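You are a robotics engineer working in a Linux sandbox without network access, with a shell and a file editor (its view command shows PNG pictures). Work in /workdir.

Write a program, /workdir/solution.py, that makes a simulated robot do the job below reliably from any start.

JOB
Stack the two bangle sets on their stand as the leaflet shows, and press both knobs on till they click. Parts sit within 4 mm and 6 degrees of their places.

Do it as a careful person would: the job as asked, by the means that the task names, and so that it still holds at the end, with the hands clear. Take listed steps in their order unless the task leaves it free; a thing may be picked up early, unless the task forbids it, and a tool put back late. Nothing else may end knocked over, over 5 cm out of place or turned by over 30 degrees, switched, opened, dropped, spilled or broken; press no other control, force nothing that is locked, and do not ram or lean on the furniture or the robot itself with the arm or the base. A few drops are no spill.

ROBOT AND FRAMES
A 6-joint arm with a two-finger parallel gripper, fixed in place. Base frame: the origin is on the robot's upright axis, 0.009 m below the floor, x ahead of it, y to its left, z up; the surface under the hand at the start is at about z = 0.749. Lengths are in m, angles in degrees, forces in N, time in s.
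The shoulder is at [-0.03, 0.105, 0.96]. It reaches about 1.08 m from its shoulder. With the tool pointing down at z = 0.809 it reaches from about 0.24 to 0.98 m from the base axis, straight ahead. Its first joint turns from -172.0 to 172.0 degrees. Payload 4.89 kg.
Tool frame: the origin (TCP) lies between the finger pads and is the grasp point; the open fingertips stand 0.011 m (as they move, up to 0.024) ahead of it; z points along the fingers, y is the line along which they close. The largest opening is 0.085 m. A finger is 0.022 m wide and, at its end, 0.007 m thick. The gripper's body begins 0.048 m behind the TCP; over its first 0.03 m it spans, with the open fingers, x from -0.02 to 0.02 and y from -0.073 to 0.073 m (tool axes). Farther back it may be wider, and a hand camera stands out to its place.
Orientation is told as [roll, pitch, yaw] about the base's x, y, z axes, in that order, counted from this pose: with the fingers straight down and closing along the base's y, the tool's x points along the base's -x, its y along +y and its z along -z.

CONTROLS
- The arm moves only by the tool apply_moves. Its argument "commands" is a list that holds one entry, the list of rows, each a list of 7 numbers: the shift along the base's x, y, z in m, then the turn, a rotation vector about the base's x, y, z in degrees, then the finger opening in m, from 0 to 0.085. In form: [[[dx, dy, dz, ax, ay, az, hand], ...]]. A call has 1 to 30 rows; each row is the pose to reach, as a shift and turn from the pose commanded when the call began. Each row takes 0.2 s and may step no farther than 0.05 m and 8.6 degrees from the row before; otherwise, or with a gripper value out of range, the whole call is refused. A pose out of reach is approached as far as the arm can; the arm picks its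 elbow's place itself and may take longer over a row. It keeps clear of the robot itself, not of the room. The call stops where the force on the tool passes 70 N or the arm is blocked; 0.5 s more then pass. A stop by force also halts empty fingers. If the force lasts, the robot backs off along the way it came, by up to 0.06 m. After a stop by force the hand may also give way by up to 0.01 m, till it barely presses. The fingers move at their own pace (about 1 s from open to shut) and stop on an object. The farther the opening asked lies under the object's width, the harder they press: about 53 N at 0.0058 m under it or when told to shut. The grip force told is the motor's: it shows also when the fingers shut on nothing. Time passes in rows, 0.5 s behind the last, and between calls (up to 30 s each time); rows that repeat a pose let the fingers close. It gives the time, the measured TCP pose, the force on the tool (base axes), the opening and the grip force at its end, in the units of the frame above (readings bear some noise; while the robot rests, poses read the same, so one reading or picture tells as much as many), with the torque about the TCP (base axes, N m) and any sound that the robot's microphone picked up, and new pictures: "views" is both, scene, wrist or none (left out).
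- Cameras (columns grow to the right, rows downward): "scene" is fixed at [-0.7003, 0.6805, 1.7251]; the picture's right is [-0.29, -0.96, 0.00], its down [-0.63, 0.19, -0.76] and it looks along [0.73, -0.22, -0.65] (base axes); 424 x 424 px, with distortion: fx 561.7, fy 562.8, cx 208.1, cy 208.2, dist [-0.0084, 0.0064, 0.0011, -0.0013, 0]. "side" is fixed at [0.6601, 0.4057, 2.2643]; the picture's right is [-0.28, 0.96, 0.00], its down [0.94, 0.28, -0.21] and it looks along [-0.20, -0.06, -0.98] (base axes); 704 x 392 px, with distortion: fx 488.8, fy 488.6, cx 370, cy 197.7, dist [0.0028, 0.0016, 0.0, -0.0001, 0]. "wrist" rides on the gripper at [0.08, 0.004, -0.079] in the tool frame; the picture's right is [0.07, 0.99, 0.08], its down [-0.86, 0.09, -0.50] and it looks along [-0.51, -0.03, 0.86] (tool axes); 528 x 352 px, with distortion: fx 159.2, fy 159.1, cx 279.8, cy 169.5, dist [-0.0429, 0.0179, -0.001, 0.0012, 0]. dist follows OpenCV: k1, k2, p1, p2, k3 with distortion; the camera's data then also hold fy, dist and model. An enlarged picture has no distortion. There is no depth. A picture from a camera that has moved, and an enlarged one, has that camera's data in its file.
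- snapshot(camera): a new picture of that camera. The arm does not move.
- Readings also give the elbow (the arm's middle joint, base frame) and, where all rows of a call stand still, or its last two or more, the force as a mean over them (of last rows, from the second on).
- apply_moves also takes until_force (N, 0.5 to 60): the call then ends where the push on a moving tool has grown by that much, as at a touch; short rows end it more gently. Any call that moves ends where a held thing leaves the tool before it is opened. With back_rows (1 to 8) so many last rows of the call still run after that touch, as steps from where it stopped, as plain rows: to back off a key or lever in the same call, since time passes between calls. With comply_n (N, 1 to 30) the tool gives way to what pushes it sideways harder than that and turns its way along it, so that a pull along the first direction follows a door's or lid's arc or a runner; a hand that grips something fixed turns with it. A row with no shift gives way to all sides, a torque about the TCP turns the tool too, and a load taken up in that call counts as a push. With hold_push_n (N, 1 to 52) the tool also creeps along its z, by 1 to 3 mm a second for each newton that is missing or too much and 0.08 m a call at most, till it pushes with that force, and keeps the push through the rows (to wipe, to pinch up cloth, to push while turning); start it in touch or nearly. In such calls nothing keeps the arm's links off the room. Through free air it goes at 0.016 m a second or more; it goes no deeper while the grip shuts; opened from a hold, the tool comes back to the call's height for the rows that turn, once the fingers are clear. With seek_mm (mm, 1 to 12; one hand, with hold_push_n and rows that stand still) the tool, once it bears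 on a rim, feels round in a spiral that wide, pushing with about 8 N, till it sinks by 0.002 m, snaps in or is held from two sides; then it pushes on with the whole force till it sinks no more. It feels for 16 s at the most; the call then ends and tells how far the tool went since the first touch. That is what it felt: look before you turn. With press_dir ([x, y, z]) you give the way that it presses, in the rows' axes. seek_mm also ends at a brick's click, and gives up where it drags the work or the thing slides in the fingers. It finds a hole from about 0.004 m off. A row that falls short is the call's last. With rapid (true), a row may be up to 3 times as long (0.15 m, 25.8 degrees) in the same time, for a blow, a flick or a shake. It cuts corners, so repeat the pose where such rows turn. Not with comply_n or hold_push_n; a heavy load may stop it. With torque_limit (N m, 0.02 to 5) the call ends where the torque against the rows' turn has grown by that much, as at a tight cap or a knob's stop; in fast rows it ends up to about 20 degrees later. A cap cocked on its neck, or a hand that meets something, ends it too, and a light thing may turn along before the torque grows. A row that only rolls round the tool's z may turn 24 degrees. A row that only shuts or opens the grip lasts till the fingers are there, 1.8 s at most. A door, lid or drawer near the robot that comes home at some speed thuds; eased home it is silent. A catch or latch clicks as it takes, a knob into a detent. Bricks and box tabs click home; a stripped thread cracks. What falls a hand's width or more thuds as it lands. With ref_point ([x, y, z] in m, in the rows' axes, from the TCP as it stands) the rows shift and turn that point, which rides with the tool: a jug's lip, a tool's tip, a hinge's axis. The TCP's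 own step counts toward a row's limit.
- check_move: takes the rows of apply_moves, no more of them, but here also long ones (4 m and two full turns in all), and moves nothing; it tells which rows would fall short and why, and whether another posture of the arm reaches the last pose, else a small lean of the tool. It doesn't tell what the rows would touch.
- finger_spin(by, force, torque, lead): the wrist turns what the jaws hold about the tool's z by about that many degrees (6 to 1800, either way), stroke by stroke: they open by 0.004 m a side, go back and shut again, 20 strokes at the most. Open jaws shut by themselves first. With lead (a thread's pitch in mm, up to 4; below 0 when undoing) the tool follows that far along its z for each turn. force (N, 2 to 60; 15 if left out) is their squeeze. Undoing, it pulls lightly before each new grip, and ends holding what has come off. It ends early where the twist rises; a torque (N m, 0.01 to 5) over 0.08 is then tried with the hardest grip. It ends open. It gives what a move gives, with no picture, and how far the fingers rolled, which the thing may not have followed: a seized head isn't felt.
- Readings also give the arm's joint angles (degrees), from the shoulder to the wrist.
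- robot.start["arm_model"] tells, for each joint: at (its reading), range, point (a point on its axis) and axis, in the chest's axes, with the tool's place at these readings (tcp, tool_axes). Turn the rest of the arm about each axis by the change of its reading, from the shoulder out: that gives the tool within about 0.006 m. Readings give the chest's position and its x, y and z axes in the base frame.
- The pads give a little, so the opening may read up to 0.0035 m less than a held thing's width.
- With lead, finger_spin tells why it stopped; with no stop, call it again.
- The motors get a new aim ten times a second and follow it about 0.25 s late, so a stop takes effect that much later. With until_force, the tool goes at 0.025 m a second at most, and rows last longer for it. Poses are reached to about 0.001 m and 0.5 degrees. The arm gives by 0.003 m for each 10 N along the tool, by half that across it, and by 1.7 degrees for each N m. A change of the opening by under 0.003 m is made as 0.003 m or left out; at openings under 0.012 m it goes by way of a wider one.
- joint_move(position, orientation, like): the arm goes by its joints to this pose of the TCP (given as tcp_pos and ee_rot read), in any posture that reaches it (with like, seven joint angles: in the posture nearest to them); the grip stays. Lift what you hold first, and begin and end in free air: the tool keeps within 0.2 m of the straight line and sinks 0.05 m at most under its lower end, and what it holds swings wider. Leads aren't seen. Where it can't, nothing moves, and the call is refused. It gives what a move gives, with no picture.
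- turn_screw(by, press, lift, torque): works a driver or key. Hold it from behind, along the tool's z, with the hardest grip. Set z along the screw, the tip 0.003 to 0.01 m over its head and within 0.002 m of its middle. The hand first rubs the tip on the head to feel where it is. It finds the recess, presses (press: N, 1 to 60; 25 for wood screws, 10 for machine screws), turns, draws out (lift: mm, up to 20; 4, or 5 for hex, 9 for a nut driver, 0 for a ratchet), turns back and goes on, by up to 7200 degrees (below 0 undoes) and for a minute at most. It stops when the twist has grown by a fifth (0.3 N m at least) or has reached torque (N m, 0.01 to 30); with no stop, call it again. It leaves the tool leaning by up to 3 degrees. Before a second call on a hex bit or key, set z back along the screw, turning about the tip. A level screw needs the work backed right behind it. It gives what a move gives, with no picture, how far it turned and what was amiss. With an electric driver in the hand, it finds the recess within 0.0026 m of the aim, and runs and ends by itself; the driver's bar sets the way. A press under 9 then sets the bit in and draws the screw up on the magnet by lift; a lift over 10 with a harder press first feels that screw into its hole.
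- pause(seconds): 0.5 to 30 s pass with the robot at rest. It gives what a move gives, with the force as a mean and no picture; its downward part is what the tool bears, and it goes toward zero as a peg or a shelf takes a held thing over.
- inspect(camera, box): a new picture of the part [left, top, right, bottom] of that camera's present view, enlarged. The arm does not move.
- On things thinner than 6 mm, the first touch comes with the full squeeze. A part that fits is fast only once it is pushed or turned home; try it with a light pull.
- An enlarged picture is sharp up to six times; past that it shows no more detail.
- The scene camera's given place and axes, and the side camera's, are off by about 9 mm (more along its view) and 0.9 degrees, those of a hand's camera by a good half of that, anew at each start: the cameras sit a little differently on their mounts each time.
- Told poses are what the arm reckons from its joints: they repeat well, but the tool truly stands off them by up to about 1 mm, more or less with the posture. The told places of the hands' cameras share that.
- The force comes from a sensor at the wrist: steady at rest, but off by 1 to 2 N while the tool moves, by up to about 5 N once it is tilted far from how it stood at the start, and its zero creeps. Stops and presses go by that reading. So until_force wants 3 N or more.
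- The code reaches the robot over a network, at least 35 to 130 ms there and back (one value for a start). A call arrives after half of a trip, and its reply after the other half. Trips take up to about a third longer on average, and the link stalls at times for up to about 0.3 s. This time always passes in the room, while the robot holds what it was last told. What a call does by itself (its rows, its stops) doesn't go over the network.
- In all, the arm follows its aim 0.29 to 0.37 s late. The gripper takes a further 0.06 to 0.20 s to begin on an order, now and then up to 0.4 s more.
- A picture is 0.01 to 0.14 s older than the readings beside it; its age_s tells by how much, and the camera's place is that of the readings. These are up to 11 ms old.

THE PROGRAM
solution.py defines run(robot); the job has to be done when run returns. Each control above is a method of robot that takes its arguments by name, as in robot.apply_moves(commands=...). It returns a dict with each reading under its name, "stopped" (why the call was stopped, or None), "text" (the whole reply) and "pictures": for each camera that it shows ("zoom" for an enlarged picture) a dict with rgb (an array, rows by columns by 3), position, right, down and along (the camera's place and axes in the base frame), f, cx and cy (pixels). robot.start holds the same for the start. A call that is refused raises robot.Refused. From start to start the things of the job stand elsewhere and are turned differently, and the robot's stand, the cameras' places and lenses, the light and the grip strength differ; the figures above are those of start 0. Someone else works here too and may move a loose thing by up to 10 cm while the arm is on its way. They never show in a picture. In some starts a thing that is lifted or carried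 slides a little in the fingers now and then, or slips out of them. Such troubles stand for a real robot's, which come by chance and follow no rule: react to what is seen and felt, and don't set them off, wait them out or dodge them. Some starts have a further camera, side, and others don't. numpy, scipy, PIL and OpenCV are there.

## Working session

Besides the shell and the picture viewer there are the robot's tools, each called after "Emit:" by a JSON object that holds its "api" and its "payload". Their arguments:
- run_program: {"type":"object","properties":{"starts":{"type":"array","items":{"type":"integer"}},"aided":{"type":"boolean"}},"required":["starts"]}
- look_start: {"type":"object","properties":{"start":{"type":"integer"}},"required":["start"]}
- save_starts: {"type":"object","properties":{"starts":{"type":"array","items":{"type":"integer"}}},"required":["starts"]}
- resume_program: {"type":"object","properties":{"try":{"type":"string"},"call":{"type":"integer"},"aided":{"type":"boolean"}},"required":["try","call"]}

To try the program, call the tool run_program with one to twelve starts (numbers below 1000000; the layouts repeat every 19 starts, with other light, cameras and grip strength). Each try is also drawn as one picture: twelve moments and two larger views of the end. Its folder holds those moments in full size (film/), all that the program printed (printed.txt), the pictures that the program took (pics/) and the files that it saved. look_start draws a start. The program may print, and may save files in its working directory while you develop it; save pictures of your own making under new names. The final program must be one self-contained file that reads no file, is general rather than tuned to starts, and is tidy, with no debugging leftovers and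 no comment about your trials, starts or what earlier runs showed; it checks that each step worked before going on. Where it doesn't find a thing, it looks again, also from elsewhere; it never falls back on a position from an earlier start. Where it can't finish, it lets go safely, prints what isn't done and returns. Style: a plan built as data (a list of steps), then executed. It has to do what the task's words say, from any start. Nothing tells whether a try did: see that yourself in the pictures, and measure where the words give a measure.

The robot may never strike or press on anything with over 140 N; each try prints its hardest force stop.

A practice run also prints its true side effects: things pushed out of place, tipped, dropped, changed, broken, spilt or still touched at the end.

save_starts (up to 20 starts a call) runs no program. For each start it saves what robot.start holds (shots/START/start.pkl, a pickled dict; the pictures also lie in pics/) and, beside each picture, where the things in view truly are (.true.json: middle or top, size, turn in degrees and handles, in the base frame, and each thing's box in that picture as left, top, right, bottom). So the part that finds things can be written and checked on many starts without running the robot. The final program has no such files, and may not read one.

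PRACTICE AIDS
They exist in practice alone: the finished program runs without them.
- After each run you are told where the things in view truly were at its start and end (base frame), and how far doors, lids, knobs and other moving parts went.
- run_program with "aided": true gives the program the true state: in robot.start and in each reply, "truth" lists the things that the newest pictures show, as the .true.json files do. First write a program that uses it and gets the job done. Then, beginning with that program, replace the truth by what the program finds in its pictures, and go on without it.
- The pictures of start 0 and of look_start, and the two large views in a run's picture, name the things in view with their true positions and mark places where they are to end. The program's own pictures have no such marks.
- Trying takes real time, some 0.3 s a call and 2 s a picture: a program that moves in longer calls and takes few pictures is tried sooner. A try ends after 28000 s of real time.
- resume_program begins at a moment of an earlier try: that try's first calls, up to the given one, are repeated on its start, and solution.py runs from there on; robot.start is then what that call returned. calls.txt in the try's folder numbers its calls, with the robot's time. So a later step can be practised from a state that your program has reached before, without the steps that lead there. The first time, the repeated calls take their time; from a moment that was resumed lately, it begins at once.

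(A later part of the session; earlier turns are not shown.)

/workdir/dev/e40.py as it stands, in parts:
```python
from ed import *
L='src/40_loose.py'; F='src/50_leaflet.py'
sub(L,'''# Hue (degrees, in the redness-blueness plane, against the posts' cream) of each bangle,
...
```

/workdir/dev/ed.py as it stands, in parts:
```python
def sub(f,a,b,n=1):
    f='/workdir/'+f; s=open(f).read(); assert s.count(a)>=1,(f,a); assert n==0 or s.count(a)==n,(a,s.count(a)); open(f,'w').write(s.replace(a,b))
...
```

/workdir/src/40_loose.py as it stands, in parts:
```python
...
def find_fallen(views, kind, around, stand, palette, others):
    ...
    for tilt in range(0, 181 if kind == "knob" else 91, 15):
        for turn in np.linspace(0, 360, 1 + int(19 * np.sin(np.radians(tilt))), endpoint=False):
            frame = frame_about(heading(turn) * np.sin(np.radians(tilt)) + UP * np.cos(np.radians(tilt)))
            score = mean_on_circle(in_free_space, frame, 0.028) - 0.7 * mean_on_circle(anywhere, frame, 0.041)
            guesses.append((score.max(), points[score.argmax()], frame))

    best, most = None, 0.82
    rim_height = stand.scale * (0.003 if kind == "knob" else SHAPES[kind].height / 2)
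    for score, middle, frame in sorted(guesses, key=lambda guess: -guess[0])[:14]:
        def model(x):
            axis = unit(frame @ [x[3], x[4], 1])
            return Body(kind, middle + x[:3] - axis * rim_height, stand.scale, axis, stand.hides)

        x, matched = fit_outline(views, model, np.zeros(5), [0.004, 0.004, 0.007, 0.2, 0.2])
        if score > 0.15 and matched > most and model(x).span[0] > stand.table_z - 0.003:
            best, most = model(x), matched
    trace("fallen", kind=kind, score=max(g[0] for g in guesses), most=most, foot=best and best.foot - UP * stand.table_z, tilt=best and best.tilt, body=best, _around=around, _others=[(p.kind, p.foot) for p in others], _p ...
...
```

```bash
cd /workdir && cat src/50_leaflet.py src/55_clutter.py src/60_arm.py
```

```text
# ---------------------------------------------------------------- the leaflet

# Places on the leaflet, in thousandths of its width from its top left corner: the dark
# drawing of the plate from above, and the part that each of the five bangle panels calls for.
SHEET_HEIGHT = 707
PLATE_DRAWING = np.array([[578, 520], [904, 520], [904, 681], [578, 681]])
PANEL_ICONS = np.array([[474, 96], [714, 95], [954, 94], [235, 303], [475, 303]])


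class Leaflet(namedtuple("Leaflet", "x y yaw width slope table_z")):
    """The leaning sheet: the middle of its lower edge, and the way that its lines run."""

    def points(self, spots):
        along = heading(self.yaw)
        rising = heading(self.yaw + 90) * np.cos(np.radians(self.slope)) + UP * np.sin(np.radians(self.slope))
        spots = (np.asarray(spots) - [500, SHEET_HEIGHT]) * self.width / 1000
        return [self.x, self.y, self.table_z] + spots[..., :1] * along - spots[..., 1:] * rising

    def leaves_free(self, points):
        """Which of these points lie in the air over the sloping sheet."""
        offset = points - [self.x, self.y, self.table_z]
        behind = offset @ heading(self.yaw + 90)
        return ((np.abs(offset @ heading(self.yaw)) < self.width / 2 + 0.03) & (behind > -0.04)
                & (offset[..., 2] > (behind + 0.008) * np.tan(np.radians(self.slope))))

    def tint_at(self, icon, view):
        """The tint of the bangle that this icon shows; zero if the view misses a part of it."""
        across, down = np.meshgrid(np.linspace(-30, 30, 60), np.linspace(-22, 22, 44))
        pixels = view.project(self.points(np.dstack([across, down]) + icon))
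        tones = sample(view.tones, pixels).reshape(-1, 3)
        paper = np.median(tones[tones[:, 0] >= np.quantile(tones[:, 0], 0.6)], 0)
        trace("icon", hue=bearing(deepest_tint(tones, paper[1:], 0.08)), depth=np.linalg.norm(deepest_tint(tones, paper[1:], 0.08)))
        return deepest_tint(tones, paper[1:], 0.08) * view.shows(pixels).all()


def dark_quadrangles(view):
    """Corners, clockwise, of the dark four-sided patches that lie on a bright ground."""
    brightness = view.colours.mean(2)
    ground = ndimage.grey_closing(brightness, 151)
    dark = ndimage.binary_opening(brightness < 0.55 * ground, np.ones((3, 3)))
    for contour in cv2.findContours(dark.astype(np.uint8), cv2.RETR_LIST, cv2.CHAIN_APPROX_NONE)[0]:
        area, edge = cv2.contourArea(contour), contour[:, 0].astype(float)
        corners = cv2.approxPolyDP(cv2.convexHull(contour), 0.1 * np.sqrt(area), True)[:, 0]
        if area < 400 or len(corners) != 4 or not view.shows(edge, 1).all():
            continue
        lines, on_a_side = [], np.zeros(len(edge), bool)
        for a, b in zip(corners, np.roll(corners, -1, 0)):
            near = np.abs((edge - a) @ (unit(b - a)[::-1] * [1, -1])) < 1.5 + 0.03 * np.sqrt(area)
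            dx, dy, x, y = cv2.fitLine(np.float32(edge[near]), cv2.DIST_HUBER, 0.5, 0.01, 0.01).ravel()
            lines.append([dy, -dx, dx * y - dy * x - 0.5])
            on_a_side |= near
        if on_a_side.mean() > 0.9:
            meets = np.cross(np.roll(lines, 1, 0), lines)
            yield meets[:, :2] / meets[:, 2:]


def find_leaflet(views, table_z):
    """The leaflet, placed by its drawing of the plate; None if no view shows that."""
    usual, leeway = np.array([0.425, 61.0]), np.array([0.03, 2.0])
    best, least = None, 12.0
    for view in views:
        for corners in dark_quadrangles(view):
            places = view.on_plane(corners, table_z + 0.04)
            for first in range(4):
                ordered, (top_left, top_right, _, low_left) = (np.roll(a, -first, 0) for a in (corners, places))
                if apart(top_left, top_right) < apart(top_left, low_left) * 0.8:
                    continue

                def residuals(x):
                    pixels = view.project(Leaflet(*x, table_z).points(PLATE_DRAWING))
                    size = np.sqrt(cv2.contourArea(np.float32(ordered)))
                    return np.r_[(pixels - ordered).ravel() * 60 / size, (x[3:] - usual) / leeway]

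                guess = np.r_[low_left[:2], bearing(top_right - top_left), usual]
                fit = least_squares(residuals, guess, x_scale=[0.01, 0.01, 3, 0.01, 3], max_nfev=30)
                if 2 * fit.cost < least:
                    best, least = Leaflet(*fit.x, table_z), 2 * fit.cost
    return best


# ---------------------------------------------------------------- other things on the table

CELL = 0.01
TALLEST_THING = 0.30


class Clutter:
    """Whatever else stands on or behind the table: the space that no view saw through."""

    def __init__(self, views, palette, stand, parts, hub):
        masks = [palette.bare_table(view) for view in views]

        def seen_through(points):
            pixels = [view.project(points) for view in views]
            return np.any([view.shows(spots) & (sample(mask, spots) > 0.5)
                           for view, mask, spots in zip(views, masks, pixels)], 0)

        span = np.arange(-1.4, 1.4, CELL)
        grid = np.stack(np.broadcast_arrays(span[:, None], span[None, :], stand.table_z), -1)
        bare = seen_through(grid)
        table = convex_cover(largest_patch(bare))
        open_space = convex_cover(bare | (np.linalg.norm((grid - hub)[..., :2], axis=2) < 0.4))
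        known = np.minimum(stand.gap(grid[table]), gap_to_cylinders(
            grid[table], [part.foot for part in parts], PART_RADIUS * stand.scale))
        covered = np.zeros_like(table)
        covered[table] = ~bare[table] & (known > 0.025)
        covered = ndimage.binary_dilation(ndimage.binary_opening(covered, np.ones((3, 3))), iterations=2)
        border = (ndimage.binary_dilation(open_space, iterations=3)
                  & ~ndimage.binary_dilation(open_space, iterations=2))
        space = grid[covered | border][:, None] + np.outer(np.arange(0, TALLEST_THING, CELL), UP)
        filled, leaflet = space[~seen_through(space)], find_leaflet(views, stand.table_z)
        if leaflet:
            sheet = leaflet.points(list(product(range(0, 1001, 25), range(0, SHEET_HEIGHT, 25))))
            filled = np.r_[filled[~leaflet.leaves_free(filled)], sheet]
        self.tree = cKDTree(filled)
        self.free_spots = grid[ndimage.binary_erosion(table, np.ones((3, 3)), 7) & bare]

    def gap(self, points):
        return np.minimum(self.tree.query(points, distance_upper_bound=0.14)[0], 0.14) - CELL


def largest_patch(mask):
    """The mask's largest patch, without what hangs on it by a narrow neck."""
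    cores, _ = ndimage.label(ndimage.binary_erosion(mask, np.ones((3, 3))))
    return ndimage.binary_dilation(cores == 1 + np.argmax(np.bincount(cores.ravel())[1:]), np.ones((3, 3)))


def convex_cover(mask):
    hull = cv2.convexHull(cv2.findNonZero(mask.astype(np.uint8)))
    return cv2.fillConvexPoly(np.zeros(mask.shape, np.uint8), hull, 1).astype(bool)


# ---------------------------------------------------------------- the arm and its camera

WIDE_OPEN = 0.085
PALM = 0.048                # the gripper's body begins this far behind the TCP
MOST_STRETCH = 0.985        # share of the arm's full length that is used
MOST_ROLL = 163
# How far the upper arm may lean back at each azimuth before it comes near the robot's body.
BACK_LEANS = {-95: -90, -88: -12, -75: 4, -52: 40, 38: 40, 58: 12, 105: 6, 125: -6, 135: -90}


def finger_reach(opening):
    """How far the fingertips stand ahead of the TCP; they swing forward as they close."""
    return np.sqrt(0.0575 ** 2 - (opening / 2 - 0.0055) ** 2) - 0.033


@dataclass(frozen=True, eq=False)
class Pose:
    """A pose of the tool: `yaw` turns it about the vertical, `lean` about its closing line."""
    position: np.ndarray
    yaw: float
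    lean: float = 0.0

    @cached_property
    def axes(self):
        return Rotation.from_euler("yz", [self.lean, self.yaw], degrees=True).as_matrix() * [-1, 1, -1]

    def shifted(self, shift):
        return Pose(self.position + shift, self.yaw, self.lean)

    def at_height(self, z):
        return Pose(at_height(self.position, z), self.yaw, self.lean)

    def is_like(self, other):
        return (apart(self.position, other.position) < 0.02
                and abs(self.yaw - other.yaw) < 25 and abs(self.lean - other.lean) < 5)

    def towards(self, other, share):
        return Pose(*(a + (b - a) * share for a, b in (
            (self.position, other.position), (self.yaw, other.yaw), (self.lean, other.lean))))


def tool_axes(reading):
    return Rotation.from_euler("xyz", reading["ee_rot"], degrees=True).as_matrix() * [-1, 1, -1]


# `cramped`: the upper arm is near the body; `folded`: the hand is near the forearm.
Posture = namedtuple("Posture", "stretch roll cramped folded joints")


class Linkage:
    """The arm's geometry, in the elbow-up posture in which it works."""

    def __init__(self, start):
        model = start["arm_model"]
        points, across = np.array(model["point"]), np.array(model["axis"][1])
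        self.hub = points[0] + start["chest position"]
        self.aside = (points - points[0]) @ across
        flat = (points - np.outer(self.aside, across))[[1, 3, 4]]
        self.upper, self.fore = np.linalg.norm(np.diff(flat, axis=0), axis=1)
        self.wrist, self.hand = np.abs(np.array(model["axis"][5:7]) @ (model["tcp"] - points[5]))
        self.barred = []        # poses that the arm has failed to reach

    def azimuth(self, point):
        return bearing(point - self.hub)

    def polar(self, azimuth, radius, z):
        return at_height(self.hub + heading(azimuth) * radius, z)

    def posture(self, pose):
        """The arm's posture in this pose."""
        _, closing, pointing = pose.axes.T
        outer = pose.position - pointing * self.hand
        swing = self.azimuth(outer) - np.degrees(np.arcsin(min(self.aside[5] / apart(outer, self.hub), 1)))
        across = heading(swing + 90)
        inner = outer + unit(np.cross(across, pointing)) * self.wrist
        shoulder = self.hub + across * self.aside[5]
        length, line = np.linalg.norm(inner - shoulder), unit(inner - shoulder)
        ahead = (length ** 2 + self.upper ** 2 - self.fore ** 2) / (2 * length)
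        elbow = shoulder + line * ahead + np.cross(line, across) * np.sqrt(max(self.upper ** 2 - ahead ** 2, 0))
        inset = across * (self.aside[3] - self.aside[5])
        roll = np.degrees(np.arctan2(np.cross(across, closing) @ pointing, across @ closing))
        unwound = swing - pose.yaw
        back_lean = np.degrees(np.arcsin(unit(shoulder - elbow) @ heading(swing)))
        return Posture(stretch=length / (self.upper + self.fore), roll=unwound + wrap(roll - unwound),
                       cramped=back_lean > np.interp(self.azimuth(outer), *zip(*BACK_LEANS.items())),
                       folded=pointing @ across < -0.7,
                       joints=[shoulder, elbow, elbow + inset, inner + inset, inner, outer])

    def reaches(self, pose):
        posture = self.posture(pose)
        return (0.2 < posture.stretch < MOST_STRETCH and abs(posture.roll) < MOST_ROLL
                and not (posture.cramped or posture.folded or any(map(pose.is_like, self.barred)))
                and apart(posture.joints[-1], self.hub) > 0.22
                and apart(pose.position - 0.08 * pose.axes[:, 2], self.hub) > 0.275)

    def eased(self, pose):
        """The pose, as much nearer or farther as the arm's length and the robot's body demand."""
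        outward = heading(self.azimuth(pose.position)) * 0.005
        for _ in range(100):
            posture = self.posture(pose)
            if posture.stretch < MOST_STRETCH and not posture.cramped:
                break
            pose = pose.shifted(outward if posture.stretch < MOST_STRETCH else -outward)
        return pose

    def balls(self, pose, opening, eye):
        """Middles and radii of balls that cover the fingers, the hand, its camera and the arm."""
        tip, half = finger_reach(opening), opening / 2
        finger = [(x, half + out, tip - back, radius) for x in (-0.007, 0.007) for out, back, radius
                  in ((0.003, 0.004, 0.005), (0.006, 0.018, 0.007), (0.012, 0.038, 0.012))]
        finger.append((0, max(half + 0.008, 0.038), -0.063, 0.023))
        hand = np.r_[finger, np.multiply(finger, [1, -1, 1, 1]), [(*eye, 0.038), (*eye * [0.6, 1, 1.3], 0.03)],
                     [(0, 0, -back, 0.043) for back in (0.09, 0.125, 0.16, 0.2)]]
        joints = self.posture(pose).joints
        links = np.concatenate([np.linspace(a, b, 2 + int(np.linalg.norm(b - a) / 0.04))
                                for a, b in zip(joints, joints[1:])])
        return (np.r_[pose.position + hand[:, :3] @ pose.axes.T, links],
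                np.r_[hand[:, 3], np.full(len(links), 0.06)])


class Arm:
    """Moves the hand and keeps the latest readings."""

    def __init__(self, robot):
        self.robot = robot
        self.linkage = Linkage(robot.start)
        self.reading = robot.start
        self.opening = WIDE_OPEN
        self.heard_click = self.bumped = False
        self.set_out_from = self.pose.position

    @property
    def pose(self):
        joints, (_, lean, yaw) = self.reading["joint angles"], self.reading["ee_rot"]
        unwound = joints[0] - joints[6]
        return Pose(np.array(self.reading["tcp_pos"]), unwound + wrap(yaw - unwound), lean)

    def apply(self, rows, **options):
        self.reading = self.robot.apply_moves(commands=[np.array(rows, float).tolist()], **options)
        self.heard_click |= any(sound in str(self.reading.get("heard")) for sound in ("snap", "click"))
        self.bumped |= "passed its limit" in str(self.reading["stopped"])
        return self.reading["stopped"]

    def straighten(self):
        """Takes out any sideways tilt that a push has left the hand with."""
        turn = Rotation.from_matrix(self.pose.axes @ tool_axes(self.reading).T).as_rotvec(degrees=True)
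        count = round(np.linalg.norm(turn) / 4)
        if count:
            self.apply([[0, 0, 0.003 * row, *turn * row / count, self.opening] for row in range(1, count + 1)])

    def follow(self, path, stride=0.04, **options):
        """Goes along the poses and comes to rest; returns why it stopped early, if it did."""
        self.straighten()
        here, poses = self.pose, []
        for goal in path:
            turn = np.hypot(goal.yaw - here.yaw, goal.lean - here.lean)
            count = int(np.ceil(max(np.linalg.norm(goal.position - here.position) / stride, turn / 7.8)))
            poses += [here.towards(goal, (k + 1) / count) for k in range(count)]
            here = goal
        poses += [here, here]
        origin, axes = self.pose.position, tool_axes(self.reading)
        self.set_out_from = origin
        for first in range(0, len(poses), 30):
            batch = poses[first:first + 30]
            stopped = self.apply([[*pose.position - origin,
                                   *Rotation.from_matrix(pose.axes @ axes.T).as_rotvec(degrees=True),
                                   self.opening] for pose in batch], **options)
            if "out of reach" in self.reading["text"]:
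                self.linkage.barred.append(here)
                return "a pose was out of reach"
            if stopped:
                return stopped
            origin, axes = batch[-1].position, batch[-1].axes
        return None

    def move(self, *path):
        stopped = self.follow(path)
        if stopped:
            raise Trouble(stopped)

    def settle(self, pose):
        """Goes to the pose and takes out what is left of the error."""
        for _ in range(3):
            self.move(pose)
            if np.linalg.norm(self.pose.position - pose.position) < 0.0003:
                break

    def feel(self, pose, force, stride=0.005):
        """Goes to the pose, but no farther than to a touch; returns how far it stayed over it."""
        stopped = self.follow([pose], stride, until_force=force)
        if stopped and "as much as was asked" not in stopped:
            raise Trouble(stopped)
        return self.pose.position[2] - pose.position[2]

    def seek(self, pose):
        """Feels round under a light push till the held part sinks; returns how far it stayed over the pose."""
        self.apply([[0, 0, 0, 0, 0, 0, self.opening]] * 5, hold_push_n=8, seek_mm=4, press_dir=[0, 0, -1])
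        return self.pose.position[2] - pose.position[2]

    def grip(self, opening):
        self.opening = min(opening, WIDE_OPEN)
        self.apply([[0, 0, 0, 0, 0, 0, self.opening]] * 2)
        return self.reading["opening"]


class Camera:
    """The hand camera.  All its pictures are enlargements, which have no distortion."""

    def __init__(self, arm):
        self.arm = arm
        self.lens = (arm.robot.start["pictures"].get("wrist")
                     or arm.robot.snapshot(camera="wrist")["pictures"]["wrist"])
        self.mount = np.zeros(6)
        axes = tool_axes(arm.reading)
        on_tool = {key: np.array(self.lens[key]) @ axes for key in ("right", "down", "along")}
        on_tool["position"] = (self.lens["position"] - arm.pose.position) @ axes
        self.on_tool = View({**self.lens, **on_tool}, self.mount)

    def aimed_at(self, point, yaw, lean, distance, aside=0.0):
        """The tool pose from which the camera sees this point well clear of the fingers."""
        pose = Pose(point, yaw, lean)
        return pose.shifted(-pose.axes @ (self.on_tool.eye + distance * unit(np.array([-0.2, aside, 1]))))

    def enlarge(self, across, down, half_height):
        """A view of the patch round a direction; all three are slopes off the camera's axis."""
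        lens, size = self.lens, np.array(self.lens["rgb"].shape[1::-1])
        matrix = np.array([[lens["f"], 0, lens["cx"]], [0, lens.get("fy", lens["f"]), lens["cy"]], [0, 0, 1]])
        middle = cv2.projectPoints(np.array([[across, down, 1.0]]), np.zeros(3), np.zeros(3), matrix,
                                   np.array(lens.get("dist", np.zeros(5)), float))[0].ravel()
        half = size / size[1] * min(half_height * lens["f"], size[1] / 2)
        middle = np.clip(middle, half, size - half)
        box = np.r_[middle - half, middle + half].round().astype(int).tolist()
        return View(self.arm.robot.inspect(camera="wrist", box=box)["pictures"]["zoom"], self.mount)

    def look(self, point, radius):
        on_tool = (point - self.arm.pose.position) @ tool_axes(self.arm.reading)
        x, y, depth = (on_tool - self.on_tool.eye) @ self.on_tool.axes
        return self.enlarge(x / depth, y / depth, radius / depth)

    def look_wide(self):
        """A view of all that shows above the fingertips."""
        tips = np.array([[0.011, side * WIDE_OPEN / 2, 0.012] for side in (-1, 1)])
        tips = (tips - self.on_tool.eye) @ self.on_tool.axes
        top, bottom = max(-1.05, -self.lens["cy"] / self.lens["f"]), np.min(tips[:, 1] / tips[:, 2])
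        return self.enlarge(0.0, (top + bottom) / 2, (bottom - top) / 2)
```

```bash
cd /workdir && cat src/70_job.py; cat src/90_plan.py
```

```text
# ---------------------------------------------------------------- knowing the table, and moving over it

OVERHEAD = 0.375            # height over the table at which the hand clears everything
OVER_STAND = 0.18           # and at which it clears the stand
ENOUGH_ROOM = 0.02
LEAST_ROOM = 0.005

# Rows of survey views: (radius, lean, azimuths from where the scene camera looks).
SURVEYS = [
    [(0.45, 5, (-45, -15, 15, 45)), (0.60, -2, (54, 18, -18, -54)), (0.72, -12, (-50, -25, 0, 25, 50))],
    [(0.70, -8, (65, 38, 12, -12, -38, -65)), (0.55, 0, (-70, -35, 0, 35, 70)), (0.40, 8, (60, 30, 0, -30, -60))],
]
# Views of the pins that calibrate the camera: (turn, lean, distance, slope to the picture's side).
CALIBRATION_VIEWS = [(0, 0, 0.36, 0), (0, 0, 0.24, 0.55), (0, 0, 0.24, -0.55), (0, 0, 0.2, 0),
                     (0, -15, 0.22, 0), (0, 20, 0.2, 0), (70, 0, 0.24, 0.4), (70, 0, 0.24, -0.4),
                     (140, 0, 0.2, 0)]


class Workplace:
    """What is known about the table, and how the hand gets about over it."""

    def __init__(self, robot):
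        self.arm = Arm(robot)
        self.linkage = self.arm.linkage
        self.camera = Camera(self.arm)
        scene = View(robot.start["pictures"].get("scene") or robot.snapshot(camera="scene")["pictures"]["scene"],
                     np.zeros(6))
        self.work_azimuth = self.linkage.azimuth(scene.on_plane(scene.middle, ROUGH_TABLE_Z))
        self.stand = self.palette = self.clutter = None
        self.views, self.parts, self.layers = [], [], []
        self.surveys_done = self.searches_done = 0
        self.hues, self.missed_at = dict(USUAL_HUES), {}
        self.map_in_doubt = False

    @property
    def table_z(self):
        return self.stand.table_z if self.stand else ROUGH_TABLE_Z

    def gap(self, points, part=None, post=None):
        """Distance from each point to anything on the table but this part and this post."""
        tops = [other.top for other in self.parts if other is not part]
        return np.min([self.clutter.gap(points), self.stand.gap(points, post),
                       gap_to_cylinders(points, tops, PART_RADIUS * self.stand.scale)], 0)

    def room(self, pose, opening=WIDE_OPEN, load=False, **spared):
        """The least gap that the robot, with its load, leaves in this pose."""
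        if not self.clutter:
            return ENOUGH_ROOM
        middles, radii = self.linkage.balls(pose, opening, self.camera.on_tool.eye)
        if load:
            rim = pose.position + 0.026 * pose.axes[:, 2] + [heading(turn) * 0.024 for turn in range(0, 360, 45)]
            middles, radii = np.r_[middles, rim], np.r_[radii, np.full(len(rim), 0.012)]
        over_table = np.where(radii > 0.02, middles[:, 2] - self.table_z, 1.0)    # fingers may come near it
        return float(np.min(np.minimum(self.gap(middles, **spared), over_table) - radii))

    def first_usable(self, poses, room=ENOUGH_ROOM):
        return next((pose for pose in poses if self.linkage.reaches(pose) and self.room(pose) >= room), None)

    def crossing(self, start, goal, z):
        """Poses along an arc round the robot, at one height."""
        ends = np.array([[self.linkage.azimuth(pose.position), apart(pose.position, self.linkage.hub),
                          pose.yaw, pose.lean] for pose in (start, goal)])
        swing, outward, turn, lean = ends[1] - ends[0]
        length = np.hypot(np.radians(swing) * ends[:, 1].max(), outward)
        count = int(max(length / 0.039, np.hypot(turn, lean) / 7.7)) + 2
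        return [self.linkage.eased(Pose(self.linkage.polar(azimuth, radius, z), yaw, lean))
                for azimuth, radius, yaw, lean in np.linspace(*ends, count)]

    def travel(self, goal):
        """Up, across at the lowest height that clears everything, and down."""
        start, load = self.arm.pose, self.arm.opening == 0
        lowest = max(start.position[2], goal.position[2])
        for z in [*np.arange(lowest, self.table_z + OVERHEAD, 0.02), max(lowest, self.table_z + OVERHEAD)]:
            path = self.crossing(start, goal, z)
            gaps = [self.room(pose, load=load) for pose in path]
            if min(gaps) >= np.clip(min(gaps[0], gaps[-1]) - 0.002, LEAST_ROOM, ENOUGH_ROOM):
                break
        self.arm.move(*path, goal)

    def yaws_at(self, point):
        """The turns of the hand that its wrist may allow over this point."""
        swing = self.linkage.azimuth(point) - np.degrees(np.arcsin(
            min(self.linkage.aside[5] / apart(point, self.linkage.hub), 1)))
        return swing + np.arange(-180, 181, 10)

    def choose(self, options, drawback=lambda pose: 0, **what):
        """The best of these options, each a list of poses: roomy, upright and near to hand."""
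        best, least, yaw = None, np.inf, self.arm.pose.yaw

        def effort(poses):
            pose = poses[0]
            return abs(pose.yaw - yaw) / 180 + abs(pose.lean) / 10 + 3 * (pose.lean != 0) + drawback(pose)

        for poses in sorted(options, key=effort):
            if effort(poses) < least and all(map(self.linkage.reaches, poses)):
                room = min(self.room(pose, **what) for pose in poses)
                cost = effort(poses) + 10 * (1 - min(room / ENOUGH_ROOM, 1)) ** 2
                if cost < least and room > -0.02:
                    best, least = poses, cost
        trace("choose", cost=least, lean=best and best[0].lean)
        if best is None:
            self.map_in_doubt = True
            raise Trouble("no pose with room for the arm")
        return best

    def view_from_above(self, point, side=0, slant=0):
        """Goes to where the camera sees the table round this point, and takes the picture."""
        outward = self.linkage.azimuth(point)
        poses = [self.camera.aimed_at(point, outward + side + turn, lean - slant, distance)
                 for distance, turn, lean in product((0.36, 0.44), (0, -25, 25, -50, 50), (0, -12, 12, -24))]
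        overhead = self.camera.aimed_at(point, outward, -12, 0.44).at_height(self.table_z + OVERHEAD)
        self.travel(self.first_usable(poses) or self.linkage.eased(overhead))
        return self.camera.look(point, 0.16)

    def survey(self):
        """Takes pictures of the whole table from overhead, each time from other places."""
        self.views = []
        for radius, lean, turns in SURVEYS[self.surveys_done % len(SURVEYS)]:
            for azimuth in np.clip(self.work_azimuth + np.array(turns), -82, 115):
                position = self.linkage.polar(azimuth, radius, self.table_z + OVERHEAD)
                pose = self.linkage.eased(Pose(position, azimuth, lean))
                if self.linkage.reaches(pose):
                    self.travel(pose)
                    self.views.append(self.camera.look_wide())
        self.surveys_done += 1

    def map_table(self):
        if not any(self.stand.stacks):
            self.palette = Palette(self.views, self.stand, self.hues)
        self.parts = find_parts(self.views, self.stand, self.palette)
        self.clutter = Clutter(self.views, self.palette, self.stand, self.parts, self.linkage.hub)
        self.map_in_doubt = False

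    def find_stand(self):
        self.stand = self.clutter = None
        self.survey()
        pairs = [post_pair(find_pins(view, ROUGH_TABLE_Z + POST_TOP, 1.0), 1.0, 0.2) for view in self.views]
        pairs = [pair for pair in pairs if pair is not None]
        if not pairs:
            raise Trouble("the stand was not seen")
        best = max(pairs, key=lambda pair: sum(apart(pair.mean(0), other.mean(0)) < 0.03 for other in pairs))
        self.stand = Stand(best, 1.0)
        self.map_table()
        self.calibrate()
        self.map_table()
        trace("stand", place=self)

    def calibrate(self):
        """Measures the camera's mount, the stand and the table's height from views of the pins."""
        stand, mount, views = self.stand, self.camera.mount, []
        outward = self.linkage.azimuth(stand.middle)
        side = stand.yaw + 90 + 180 * round((outward - stand.yaw - 90) / 180)
        way = 1 if side < outward - 15 else -1
        for turn, lean, distance, aside in CALIBRATION_VIEWS:
            pose = self.first_usable(
                self.camera.aimed_at(stand.middle, side + sign * turn, lean + tip, distance + more, aside)
                for more, tip, sign in product((0.01, 0.05, 0.1, 0.16), (0, -10, 10, -20), (way, -way)))
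            if pose:
                self.travel(pose)
                views.append(self.camera.look(stand.middle, 0.09))
        middles, scale = stand.pins + UP * 0.005, stand.scale
        for _ in range(2):
            post_top = middles[0, 2] - 0.005 * scale
            pairs = [post_pair(find_pins(view, post_top, scale), scale, 0.25) for view in views]
            sightings = [(view, view.project(like_order(pair, middles) + UP * 0.005 * scale))
                         for view, pair in zip(views, pairs) if pair is not None]
            if len(sightings) < 6:
                raise Trouble("the stand's pins were not seen often enough")
            middles, errors = solve_mount(sightings, mount, middles)
            scale = apart(*middles) / POST_SPACING
        trace("cal", errors=errors)
        if np.sum(errors > 0.001) > 1 or errors.max() > 0.003:
            mount[:] = 0
            raise Trouble("the views of the stand disagree")
        self.stand = Stand(middles - UP * 0.005 * scale, scale)

    def read_leaflet(self):
        """Reads the bangles' colours, from the bottom up, till two views agree, and learns their hues."""
        leaflet, readings = find_leaflet(self.views, self.table_z), []
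        if leaflet is None:
            self.survey()
            raise Trouble("the leaflet was not seen")
        middle = leaflet.points([560, 370])
        for lean, distance, turn in product((-32, -24, -42), (0.37, 0.44), (0, 14, -14)):
            pose = self.camera.aimed_at(middle, leaflet.yaw + 90 + turn, lean, distance)
            if self.first_usable([pose]):
                self.travel(pose)
                seen = find_leaflet([self.camera.look(middle, 0.17)], self.table_z)
                if not seen:
                    continue
                tints = [seen.tint_at(icon, self.camera.look(seen.points(icon), 0.06)) for icon in PANEL_ICONS]
                layers = [self.palette.name(tint) for tint in tints]
                if all(layers) and layers in readings:
                    self.layers = layers
                    self.hues.update(zip(layers, map(bearing, tints)))
                    self.map_table()
                    return
                trace("leaflet", layers=layers)
                readings.append(layers)
        self.survey()
        raise Trouble("the leaflet could not be read")

    def find_stand_again(self):
        """Finds the stand near its last place, by the pins or the knobs on its posts."""
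        stand = self.stand
        for shift in (0, 0.08, -0.08):
            view = self.view_from_above(stand.middle + heading(stand.yaw + 90) * shift)
            knobs = [identify(view, spot, stand.scale, self.palette)[0]
                     for spot in round_things(view, stand.middle[2], stand.scale)]
            tops = (find_pins(view, stand.middle[2], stand.scale)
                    + [knob.foot for knob in knobs if knob and knob.kind == "knob"])
            pair = post_pair(tops, stand.scale, 0.04)
            if pair is not None:
                stand.pins = like_order(pair, stand.pins)
            if any(apart(top, pin) < 0.003 for top, pin in product(tops, stand.pins)):
                return          # one post in its place will do: a fallen part may cover the other
        raise Trouble("the stand was not found again")

    def search(self, kind, point):
        """Looks from three sides for a part that has gone missing near this point."""
        point, stand = at_height(point, self.table_z), self.stand
        first = -105 + 40 * (self.searches_done % 2)
        views = [self.view_from_above(point, first + turn, 8) for turn in (0, 90, 180)]
        self.searches_done += 1
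        self.parts = [part for part in self.parts if part.kind != kind or self.lies_flat(part)]
        seen = find_parts(views, stand, self.palette)
        fallen = find_fallen(views, kind, point, stand, self.palette, self.loose(kind))
        new = [part for part in seen if part.kind == kind
               and all(apart(part.foot, known.foot) > 0.02 for known in self.loose(kind))]
        if fallen and not self.lies_flat(fallen) and all(apart(part.foot, fallen.foot) < 0.04 for part in new):
            seen = [fallen] + [part for part in seen if part not in new]
        flat = list(filter(self.lies_flat, seen))
        self.parts = seen + [part for part in self.parts if not any(
            other.kind == part.kind and apart(part.foot, other.foot) < 0.03 for other in flat)]

    def lies_flat(self, part):
        return part.tilt < 5 and part.foot[2] < self.table_z + 0.004

    def look_again(self, part):
        """Brings a part up to date from where the hand is; None if it is no longer there."""
        view = self.camera.look(part.foot, 0.055)
        if self.lies_flat(part):
            seen = [other for other, _ in sightings_in(view, self.stand, self.palette, FAIR_MATCH)
                    if other.kind == part.kind and apart(other.foot, part.foot) < 0.012]
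        else:
            xy, matched = fit_outline([view], lambda p: replace(part, foot=at_height(p, part.foot[2])),
                                      part.foot[:2], [0.003, 0.003])
            trace("again", d=xy - part.foot[:2], matched=matched, body=part)
            seen = [replace(part, foot=at_height(xy, part.foot[2]))] if matched > 0.4 else []
        self.parts = [other for other in self.parts if other is not part] + seen[:1]
        return seen[0] if seen else None

    def loose(self, kind):
        return [part for part in self.parts if part.kind == kind]

    def nearest_loose(self, kind):
        """The loose part of this kind to take next: one that lies askew, else the nearest."""
        if self.map_in_doubt or not self.loose(kind):
            self.survey()
            self.map_table()
        middle = self.missed_at.get(kind, self.stand.middle)
        for shift in [0.0] + [heading(turn) * 0.15 for turn in (0, 120, 240)]:
            if not self.loose(kind):
                self.search(kind, middle + shift)
        if not self.loose(kind):
            raise Trouble("no such part was seen on the table")
        return min(self.loose(kind), key=lambda part: (self.lies_flat(part), apart(part.foot, self.stand.middle)))

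    def rise(self, height):
        """Lifts the hand to at least this height over the table."""
        if self.arm.pose.position[2] < self.table_z + height - 0.002:
            self.arm.move(self.linkage.eased(self.arm.pose.at_height(self.table_z + height)))


# ---------------------------------------------------------------- the plan

Step = namedtuple("Step", "title action arguments", defaults=[()])
ATTEMPTS = 14


def opening_plan(place):
    return [Step("find and measure the stand", place.find_stand),
            Step("read the leaflet", place.read_leaflet)]


def assembly_plan(hands, layers):
    """The leaflet's steps: each layer on both posts, then the knobs."""
    plan = [Step(f"put a {colour} bangle on post {post + 1} as layer {number}", hands.add, (colour, post))
            for number, colour in enumerate(layers, 1) for post in (0, 1)]
    for post in (0, 1):
        plan += [Step(f"set a knob on post {post + 1}", hands.add, ("knob", post)),
                 Step(f"press the knob on post {post + 1} till it clicks", hands.press, (post,))]
    return plan


def execute(plan, hands):
    """Does the steps in order, trying each again after a trouble; returns those left undone."""
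    for number, step in enumerate(plan):
        for attempt in range(ATTEMPTS):
            try:
                if attempt:
                    hands.recover()
                step.action(*step.arguments)
                break
            except (Trouble, hands.arm.robot.Refused) as trouble:
                trace("TROUBLE", step=step.title, why=str(trouble))
                print(f"{step.title}: {trouble}")
        else:
            return [undone.title for undone in plan[number:]]
    return []


def run(robot):
    place = Workplace(robot)
    hands = Assembler(place)
    undone = execute(opening_plan(place), hands)
    if undone:
        undone.append("stack the bangles and press the knobs on")
    else:
        undone = execute(assembly_plan(hands, place.layers), hands)
    undone += execute([Step("lift the hand", hands.recover), Step("clear the hand", hands.withdraw)], hands)
    print("Not done: " + "; ".join(undone) if undone else "Done: " + ", ".join(place.layers) + " and both knobs.")
```

```bash
cd /workdir && cat src/80_hands.py; cat dev/drops.py dev/t25.py dev/ed.py
```

```text
# ---------------------------------------------------------------- handling the parts

GRASP_LEANS = (0, 12, -12, 20, -20, 27, -27, 34, 42)
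FINGER_PLAYS = (0.018, 0.007)
LEANS_AT_POST = (-28, 45)   # beyond these the camera or the wrist comes too low
LEANS_AT_TABLE = (-28, 66)
PRESS_LEANS = (0, 6, -6, 12, -12)
PRESS_FORCES = (6, 14, 25, 40, 58)
SQUARE = 0.13               # the fingers themselves straighten a part gripped with less skew
RIGHTING_TILT = 55          # a part let go at less than this tilt settles on its foot

# A part in the fingers: its foot in tool axes, and its tilt about the closing line.
Hold = namedtuple("Hold", "kind x y z tilt")
# Where a part is gripped: height over its foot, its width there, the fingertips' reach past it.
Purchase = namedtuple("Purchase", "height width overlap")


def purchase(part):
    """A bangle is held by its wall, a knob by its head, and a toppled knob by its disc."""
    if part.kind != "knob":
        return Purchase(part.height / 2, 2 * PART_RADIUS * part.scale, 0.005)
    if part.tilt > 80:
        return Purchase(0.0025 * part.scale, 0.057 * part.scale, 0.010)
    return Purchase(0.026 * part.scale, 0.025 * part.scale, 0.013 if part.tilt < 20 else 0.009)


def skew(part, yaw):
    """Sine of the angle by which fingers at this yaw close off square to the part's axis."""
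    return abs(part.axis @ heading(yaw + 90))


def off_level(hold, leans):
    """The tilt of a held part that leaning the hand can't take out."""
    return abs(hold.tilt + np.clip(-hold.tilt, *leans))


class Assembler:
    """Takes parts from the table and puts them on the stand."""

    def __init__(self, workplace):
        self.place = workplace
        self.arm, self.camera = workplace.arm, workplace.camera
        self.hold = None
        self.held_width = 0.0
        self.tries_left = 0         # with the present hold
        self.lost_at = None
        self.seat_in_doubt = False
        self.sizes_seen, self.failed_grasps = [], []

    @property
    def stand(self):
        return self.place.stand

    def still_holds(self):
        return self.arm.reading["opening"] > self.held_width - 0.007

    def held_part(self, hold, pose):
        axis = -Pose(pose.position, pose.yaw, pose.lean + hold.tilt).axes[:, 2]
        return Body(hold.kind, pose.position + pose.axes @ hold[1:4], self.stand.scale, axis)

    def carrying_to(self, spot, yaw):
        """The pose that brings the held part down on this spot, as level as the hand can lean."""
        pose = Pose(spot, yaw, np.clip(-self.hold.tilt, *LEANS_AT_TABLE))
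        part = self.held_part(self.hold, pose)
        return pose.shifted(spot - at_height(part.foot, part.span[0]))

    def grasp_pose(self, part, yaw, lean):
        """The pose in which the fingertips close on the part and stay clear of what it lies on."""
        height, width, overlap = purchase(part)
        pose, slant = Pose(part.foot + part.axis * height * part.scale, yaw, lean), np.radians(abs(lean))
        headroom = pose.position[2] - part.span[0] - 0.003
        corner = 0.006 * np.clip(lean / 25, -1, 1) * (headroom < 0.008)
        overlap = min(overlap, (headroom - (0.011 - abs(corner)) * np.sin(slant)) / np.cos(slant))
        return pose.shifted(pose.axes @ [corner, 0, overlap - finger_reach(width)])

    def hold_from(self, part, pose):
        """How the part will lie in the fingers when it is gripped in this pose."""
        x, _, z = (part.foot - pose.position) @ pose.axes
        tilt = np.degrees(np.arctan2(part.axis @ heading(pose.yaw), part.axis[2]))
        return Hold(part.kind, x, 0.0, z, tilt - pose.lean)

    def choose_grasp(self, part, opening):
        """A grasp, square to the part's axis if there is room, after which it can be set nearly level."""
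        place = self.place
        yaws = place.yaws_at(part.foot)
        if part.tilt > 5:
            yaws = yaws + wrap(bearing(part.axis) - yaws[0]) % 10
            yaws = [yaw for yaw in yaws if skew(part, yaw) < 3 * SQUARE]
        grasps = [self.grasp_pose(part, yaw, lean) for lean in GRASP_LEANS for yaw in yaws]
        grasps = list(filter(place.linkage.reaches, grasps))
        grasps = [pose for pose in grasps
                  if off_level(self.hold_from(part, pose), LEANS_AT_TABLE) < RIGHTING_TILT] or grasps
        post = next((post for post in (0, 1) if apart(part.foot, self.stand.pins[post]) < 0.03), None)

        def drawback(pose):
            failures = sum(apart(pose.position, failed.position) < 0.015
                           and abs(wrap(2 * (pose.yaw - failed.yaw))) < 16 for failed in self.failed_grasps)
            return 8 * failures + (skew(part, pose.yaw) > SQUARE) * (6 + 10 * skew(part, pose.yaw))

        return place.choose([[pose, pose.shifted(UP * 0.06)] for pose in grasps], drawback,
                            opening=opening, part=part, post=post)[0]

    def close_on(self, part, grasp):
        """Feels down round the part, with narrower fingers if it meets something, and grips."""
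        arm, (_, width, overlap) = self.arm, purchase(part)
        for play in FINGER_PLAYS:
            arm.opening = min(width + play, WIDE_OPEN)
            arm.settle(grasp.shifted(UP * 0.04))
            if arm.feel(grasp, 5) < 0.45 * overlap:
                if abs(arm.grip(0) - width) < 0.004:
                    return
                arm.grip(width + play)
                break
        self.failed_grasps.append(grasp)
        raise Trouble("the part was not gripped")

    def pick(self, kind):
        """Grips a loose part, looking at it twice on the way down."""
        place, arm = self.place, self.arm
        part = place.nearest_loose(kind)
        width = purchase(part).width
        opening, self.lost_at = min(width + FINGER_PLAYS[0], WIDE_OPEN), part.foot
        grasp = self.choose_grasp(part, opening)
        arm.opening = WIDE_OPEN
        high = max(place.table_z + OVER_STAND, grasp.position[2] + 0.06)
        place.travel(place.linkage.eased(grasp.at_height(high)))
        part = place.look_again(part)
        if part:
            arm.opening = max(opening, 0.065)
            if arm.feel(self.grasp_pose(part, grasp.yaw, grasp.lean).shifted(UP * 0.045), 6) > 0.004:
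                raise Trouble("something was in the hand's way")
            part = place.look_again(part)
        if not part:
            raise Trouble("the part was no longer in its place")
        place.parts.remove(part)
        self.close_on(part, self.grasp_pose(part, grasp.yaw, grasp.lean))
        self.hold, self.held_width = self.hold_from(part, arm.pose), width
        self.tries_left = 2 if skew(part, grasp.yaw) <= SQUARE else 0
        self.lost_at, arm.heard_click = None, False

    def measure_hold(self, view):
        """Sees how the part lies in the fingers: still as it was, or slid and tilted."""
        pose, hold, half = self.arm.pose, self.hold, self.held_width / 2
        size = np.median(self.sizes_seen or [1.0])

        def behind_fingers(eye, points):
            sight_lines = points + np.linspace(0, 0.6, 13)[:, None, None] * (eye - points)
            x, y, z = np.moveaxis((sight_lines - pose.position) @ pose.axes, 2, 0)
            return np.any((abs(x) < 0.013) & (abs(y) > half - 0.001) & (z < finger_reach(2 * half) + 0.002), 0)

        def part(x, y, z, tilt, size):
            return replace(self.held_part(Hold(hold.kind, x, y, z, tilt), pose),
                           scale=self.stand.scale * size, hidden=behind_fingers)

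        (x, y, size_seen), matched = fit_outline([view], lambda p: part(*p[:2], hold.z, hold.tilt, p[2]),
                                                 [hold.x, hold.y, size], [0.002, 0.002, 0.02])
        trace("hold", hold=hold, dx=x - hold.x, y=y, size=size_seen, matched=matched, body=part(x, y, hold.z, hold.tilt, size_seen))
        if matched > 0.8 and abs(x - hold.x) < 0.001 and abs(size_seen - size) < 0.018:
            self.hold = hold._replace(x=x, y=y)
            self.sizes_seen.append(size_seen)
            return
        fits = [fit_outline([view], lambda p: part(*p, size), np.add(hold[1:], [x, 0, z, tilt]),
                            [0.004, 0.001, 0.004, 10])
                for tilt, x, z in product((0, -15, 15), (0, -0.006, 0.006), (0, 0.006))]
        found, matched = max(fits, key=lambda fit: fit[1] - abs(fit[0][3] - hold.tilt) / 300)
        trace("slid", found=found, matched=matched, body=part(*found, size))
        if matched < 0.6:
            raise Trouble("the part was not seen clearly in the fingers")
        self.hold = Hold(hold.kind, *found)

    def lowered(self, post, seat, yaw):
        """The pose that brings the held part to its seat, or as near as the pin lets the palm."""
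        top = self.stand.pin_top(post)
        pose = self.carrying_to(at_height(top, seat.foot[2] + 0.001), yaw)
        return pose.at_height(max(pose.position[2], top[2] - PALM + 0.003))

    def line_up(self, post, seat):
        """Brings the held part over the post, by a picture that shows both it and the pin."""
        place, arm, stand = self.place, self.arm, self.stand
        above = stand.pin_top(post) + UP * 0.012
        beyond = 0.052 + 0.0004 * max(-self.hold.tilt, 0)
        sight, _, _ = place.choose(
            [[self.carrying_to(above + heading(yaw) * beyond, yaw), self.carrying_to(above, yaw),
              self.lowered(post, seat, yaw)] for yaw in place.yaws_at(above)],
            opening=self.held_width + 0.012, post=post)
        place.travel(sight)
        view = self.camera.look(above + heading(sight.yaw) * beyond / 2, beyond + 0.012)
        pins = [pin for pin in find_pins(view, stand.middle[2], stand.scale) if apart(pin, above) < 0.006]
        trace("pin", d=np.array([p - stand.pins[post] for p in pins]))
        if not pins:
            place.find_stand_again()
            raise Trouble("the stand was no longer in its place")
        stand.pins[post] = pins[0]
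        self.measure_hold(view)
        arm.move(self.carrying_to(stand.pin_top(post) + UP * 0.012, sight.yaw))
        arm.settle(self.carrying_to(stand.pin_top(post) + UP * 0.004, sight.yaw))

    def let_go(self):
        self.arm.grip(self.held_width + 0.012)
        self.hold = None
        self.place.rise(OVER_STAND)

    def set_down(self):
        """Puts the held part on the nearest free patch of the table."""
        place, arm = self.place, self.arm
        spots = place.clutter.free_spots[::5]
        spots = spots[(place.gap(spots) > 0.07) & (np.linalg.norm(spots - place.linkage.hub, axis=1) < 0.85)]
        for spot in sorted(spots, key=lambda spot: apart(spot, arm.pose.position))[:40]:
            yaws = place.yaws_at(spot)
            sideways_first = sorted(yaws, key=lambda yaw: abs(yaw - yaws.mean() + 110))
            pose = place.first_usable((self.carrying_to(spot, yaw) for yaw in sideways_first), LEAST_ROOM)
            if pose:
                place.rise(OVER_STAND)
                place.travel(pose.shifted(UP * 0.05))
                arm.feel(pose.shifted(UP * -0.002), 4)
                self.lost_at = spot
                self.let_go()
                return
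        raise Trouble("there is no free place to set the part down")

    def sits(self, seat):
        """Whether the camera, from over the post, sees this part in its seat."""
        view, palette = self.camera.look(seat.foot, 0.05), self.place.palette
        if seat.kind == "knob":
            tint = deepest_tint(tones_round(view, seat, 19, [7], arc=90), palette.white, 1.0)
            trace("sits", tint=tint, body=seat)
            return tint[0] > 0.08
        band = tones_round(view, seat, 28.7, [seat.shape.height * 850], arc=55)
        trace("sits", tint=deepest_tint(band, palette.white, 1.0), body=seat)
        return palette.name(deepest_tint(band, palette.white, 1.0)) == seat.kind

    def go_over(self, post):
        place = self.place
        top = at_height(self.stand.pins[post], place.table_z + OVER_STAND)
        self.arm.opening = WIDE_OPEN
        place.travel(*place.choose([[place.linkage.eased(Pose(top, yaw))] for yaw in place.yaws_at(top)]))

    def add(self, kind, post):
        """Puts a part of this kind on the post and sees that it sits there."""
        place, arm, stack = self.place, self.arm, self.stand.stacks[post]
        if self.seat_in_doubt:
            place.find_stand_again()
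            self.go_over(post)
            self.seat_in_doubt = False
            if self.sits(self.stand.seat(kind, post, len(stack))):
                self.lost_at = None
                stack.append(kind)
                return
        if self.lost_at is not None:
            place.search(kind, self.lost_at)
            place.missed_at[kind], self.lost_at = self.lost_at, None
        if not self.hold:
            self.pick(kind)
        if not self.tries_left or off_level(self.hold, LEANS_AT_POST) > 2:
            self.set_down()
            raise Trouble("the part had to be set down for a better grip")
        self.tries_left -= 1
        seat = self.stand.seat(kind, post, len(stack))
        self.line_up(post, seat)
        down = self.lowered(post, seat, arm.pose.yaw)
        short = arm.feel(down, 5, 0.002 if kind == "knob" else 0.005)
        trace("down", short=short)
        if short > 0.003 and not (self.still_holds() and arm.seek(down) < 0.003):
            raise Trouble("the part did not go down on its post")
        self.let_go()
        if down.lean > 15:      # from there the post would hide the seat
            self.go_over(post)
        if not self.sits(self.stand.seat(kind, post, len(stack))):
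            self.seat_in_doubt, self.lost_at = True, seat.foot
            raise Trouble("the part is not in its seat")
        stack.append(kind)

    def press(self, post):
        """Presses on the knob with the shut fingertips, harder each time, till it clicks."""
        place, arm = self.place, self.arm
        if arm.heard_click:
            return
        top = self.stand.pins[post] + UP * SHAPES["knob"].height * self.stand.scale
        poses = [Pose(top, yaw, lean) for yaw, lean in product(place.yaws_at(top), PRESS_LEANS)]
        home, = place.choose([[pose.shifted(-finger_reach(0) * pose.axes[:, 2])] for pose in poses],
                             opening=0, post=post)
        place.travel(home.shifted(UP * 0.025))
        arm.grip(0)
        arm.settle(home.shifted(UP * 0.01))
        for force in PRESS_FORCES:
            arm.feel(home.shifted(UP * -(0.004 + 0.0004 * force)), force, 0.0015)
            trace("press", force=force, short=arm.pose.position[2] - home.position[2], clicks=arm.heard_click)
            if arm.heard_click:
                break
        arm.move(home.shifted(UP * 0.03))
        arm.opening = WIDE_OPEN
        if not arm.heard_click:
            place.find_stand_again()
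            raise Trouble("the knob did not click")

    def recover(self):
        """After a trouble: notes a part that has left the fingers, lifts the hand, looks after a bump."""
        place, arm = self.place, self.arm
        if self.hold:
            arm.grip(0)
        if self.hold and not self.still_holds():
            came_from = (arm.set_out_from - arm.pose.position) * [1, 1, 0]
            self.lost_at = arm.pose.position + unit(came_from) * min(np.linalg.norm(came_from), 0.06)
            self.seat_in_doubt = apart(self.lost_at, self.stand.middle) < 0.15
            self.let_go()
        place.rise(OVER_STAND)
        if not self.hold:
            arm.opening = WIDE_OPEN
        if arm.bumped and place.layers:
            arm.bumped, place.map_in_doubt = False, True
            place.find_stand_again()

    def withdraw(self):
        """Leaves the hand empty and well clear of everything."""
        if self.hold:
            self.set_down()
        self.arm.opening = WIDE_OPEN
        self.place.rise(OVERHEAD)




# ==== DEV: injected drops ====
_line_up = Assembler.line_up; _seen = set()
def _dropping(self, post, seat):
    key = (post, len(self.stand.stacks[post])); arm = self.arm
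    rng = np.random.default_rng(int(abs(arm.robot.start['tcp_pos'][0]) * 1e4) * 100 + key[0] * 10 + key[1] + SEED)
    if key in _seen or (seat.kind != 'knob' and rng.random() > 0.45): return _line_up(self, post, seat)
    _seen.add(key)
    P = sorted(self.place.parts, key=lambda p: apart(p.foot, self.stand.middle))
    if rng.random() < 0.3: q = P[0].foot + heading(rng.uniform(0, 360)) * rng.uniform(0.01, 0.05)
    else: q = self.stand.pins[post] + heading(self.place.linkage.azimuth(self.stand.middle) + rng.uniform(-100, 100)) * rng.uniform(0.01, 0.075)
    pose = self.carrying_to(at_height(q, self.stand.pin_top(post)[2] + 0.012), arm.pose.yaw)
    self.place.travel(self.place.linkage.eased(pose)); arm.set_out_from = pose.position
    arm.grip(self.held_width + 0.01); arm.grip(0); trace('DROP', kind=seat.kind, q=q)
    raise Trouble('drop')
Assembler.line_up = _dropping
print = lambda *a: None if not a[0].startswith(('Done', 'Not')) else __import__('builtins').print(a[0][:90])
SEED = 0
from lib import *
import os
from multiprocessing import Pool
def job(d):
    L,mount,st=loadlog(os.path.basename(d)); V=[]; out=[]; T=[]
    pal=Palette([o['view'] for o in L if 'view' in o][:13],st,{**USUAL_HUES,**dict(zip(["gold","green","red"],[o["hue"] for o in L if o.get("tag")=="icon"][-5:]))})
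    for o in L:
        if 'view' in o: V.append(o['view']); T.append(o['reply'].get('truth') or []); n=o['n']
        if o.get('tag')=='fallen':
            S=Stand(o['_pins'],st.scale,tuple(o['_stacks'])); oth=[Body(k,f,st.scale) for k,f in o['_others']]; info={}
            sys.modules['lib'].trace=lambda tag,**k: info.update(k)
            t=time.time(); b=find_fallen(V[-3:],o['kind'],o['_around'],S,pal,oth); t=time.time()-t
            c=[np.array(x['centre']) for x in sum(T[-3:],[]) if o['kind'] in x['name']]
            c=[p for p in c if np.abs(p-o['_around'])[:2].max()<0.15 and all(apart(p,q.foot)>0.008 for q in oth) and min(apart(p,q) for q in S.pins)>0.005]
            e=min([np.linalg.norm(p-b.foot-b.axis*b.height/2) for p in c],default=9) if b else None
            tag='ok' if b and e<0.012 else 'PHANTOM' if b else 'MISS' if c else 'none'
            out.append((tag,d[-11:],n,o['kind'],round(float(info['score']),2),round(info['most'],2),round(t,1)))
    return out
R=sum(Pool(4).map(job,[d for r in sys.argv[1:] for d in sorted(glob.glob(f'/workdir/runs/{r}*'))]),[])
ok=[r for r in R if r[0]=='ok']; print(len(ok),'ok; min score',sorted(r[4] for r in ok)[:5],'min match',sorted(r[5] for r in ok)[:5],max(r[6] for r in R))
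for r in R:
    if r[0]!='ok': print(r)
def sub(f,a,b,n=1):
    f='/workdir/'+f; s=open(f).read(); assert s.count(a)>=1,(f,a); assert n==0 or s.count(a)==n,(a,s.count(a)); open(f,'w').write(s.replace(a,b))
A,J,H,P='src/60_arm.py','src/70_job.py','src/80_hands.py','src/90_plan.py'
```

```bash
cd /workdir && python3 - <<'E'
import sys; sys.path.insert(0,'dev')
from ed import *
sub('src/40_loose.py','key=lambda guess: -guess[0])[:14]:','key=lambda guess: -guess[0])[:len(guesses) // 6]:')
E
cd dev && timeout 560 python3 t25.py 025 026 027 028
```

```text
105 ok; min score [0.36, 0.61, 0.7, 0.71, 0.71] min match [0.86, 0.87, 0.89, 0.9, 0.9] 13.6
('PHANTOM', '025_start54', 102, 'gold', 0.57, 0.99, 5.3)
('PHANTOM', '025_start66', 307, 'green', 0.95, 0.93, 6.8)
('MISS', '025_start66', 407, 'knob', 0.84, 0.82, 11.5)
('none', '025_start70', 408, 'knob', 0.57, 0.82, 11.1)
('none', '025_start70', 458, 'knob', 0.54, 0.82, 13.6)
('PHANTOM', '026_start63', 169, 'green', 0.53, 0.98, 6.3)
('PHANTOM', '026_start67', 136, 'gold', 0.95, 0.94, 5.6)
('PHANTOM', '026_start67', 162, 'green', 0.66, 0.98, 5.7)
('MISS', '026_start67', 450, 'knob', 0.83, 0.82, 12.1)
('MISS', '026_start67', 472, 'knob', 0.82, 0.82, 12.5)
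('PHANTOM', '026_start75', 140, 'green', 0.98, 0.95, 6.4)
('PHANTOM', '027_start57', 118, 'green', 0.83, 0.94, 6.4)
('PHANTOM', '027_start64', 123, 'gold', 0.88, 0.99, 4.7)
('PHANTOM', '027_start64', 144, 'gold', 0.93, 0.98, 4.9)
('none', '027_start69', 309, 'knob', 0.63, 0.82, 9.7)
('PHANTOM', '027_start69', 325, 'knob', 0.65, 0.85, 12.2)
('none', '027_start69', 339, 'knob', 0.55, 0.82, 11.6)
('none', '027_start69', 357, 'knob', 0.58, 0.82, 10.6)
('none', '027_start75', 459, 'knob', 0.77, 0.82, 13.0)
('PHANTOM', '028_start60', 121, 'green', 0.5, 0.96, 6.8)
('PHANTOM', '028_start60', 262, 'red', 0.98, 0.92, 7.1)
('none', '028_start60', 528, 'knob', 0.57, 0.82, 7.0)
('none', '028_start64', 516, 'knob', 0.65, 0.82, 5.5)
('none', '028_start64', 557, 'knob', 0.57, 0.82, 3.4)
('none', '028_start64', 592, 'knob', 0.63, 0.82, 3.4)
('none', '028_start64', 680, 'knob', 0.56, 0.82, 3.6)
```

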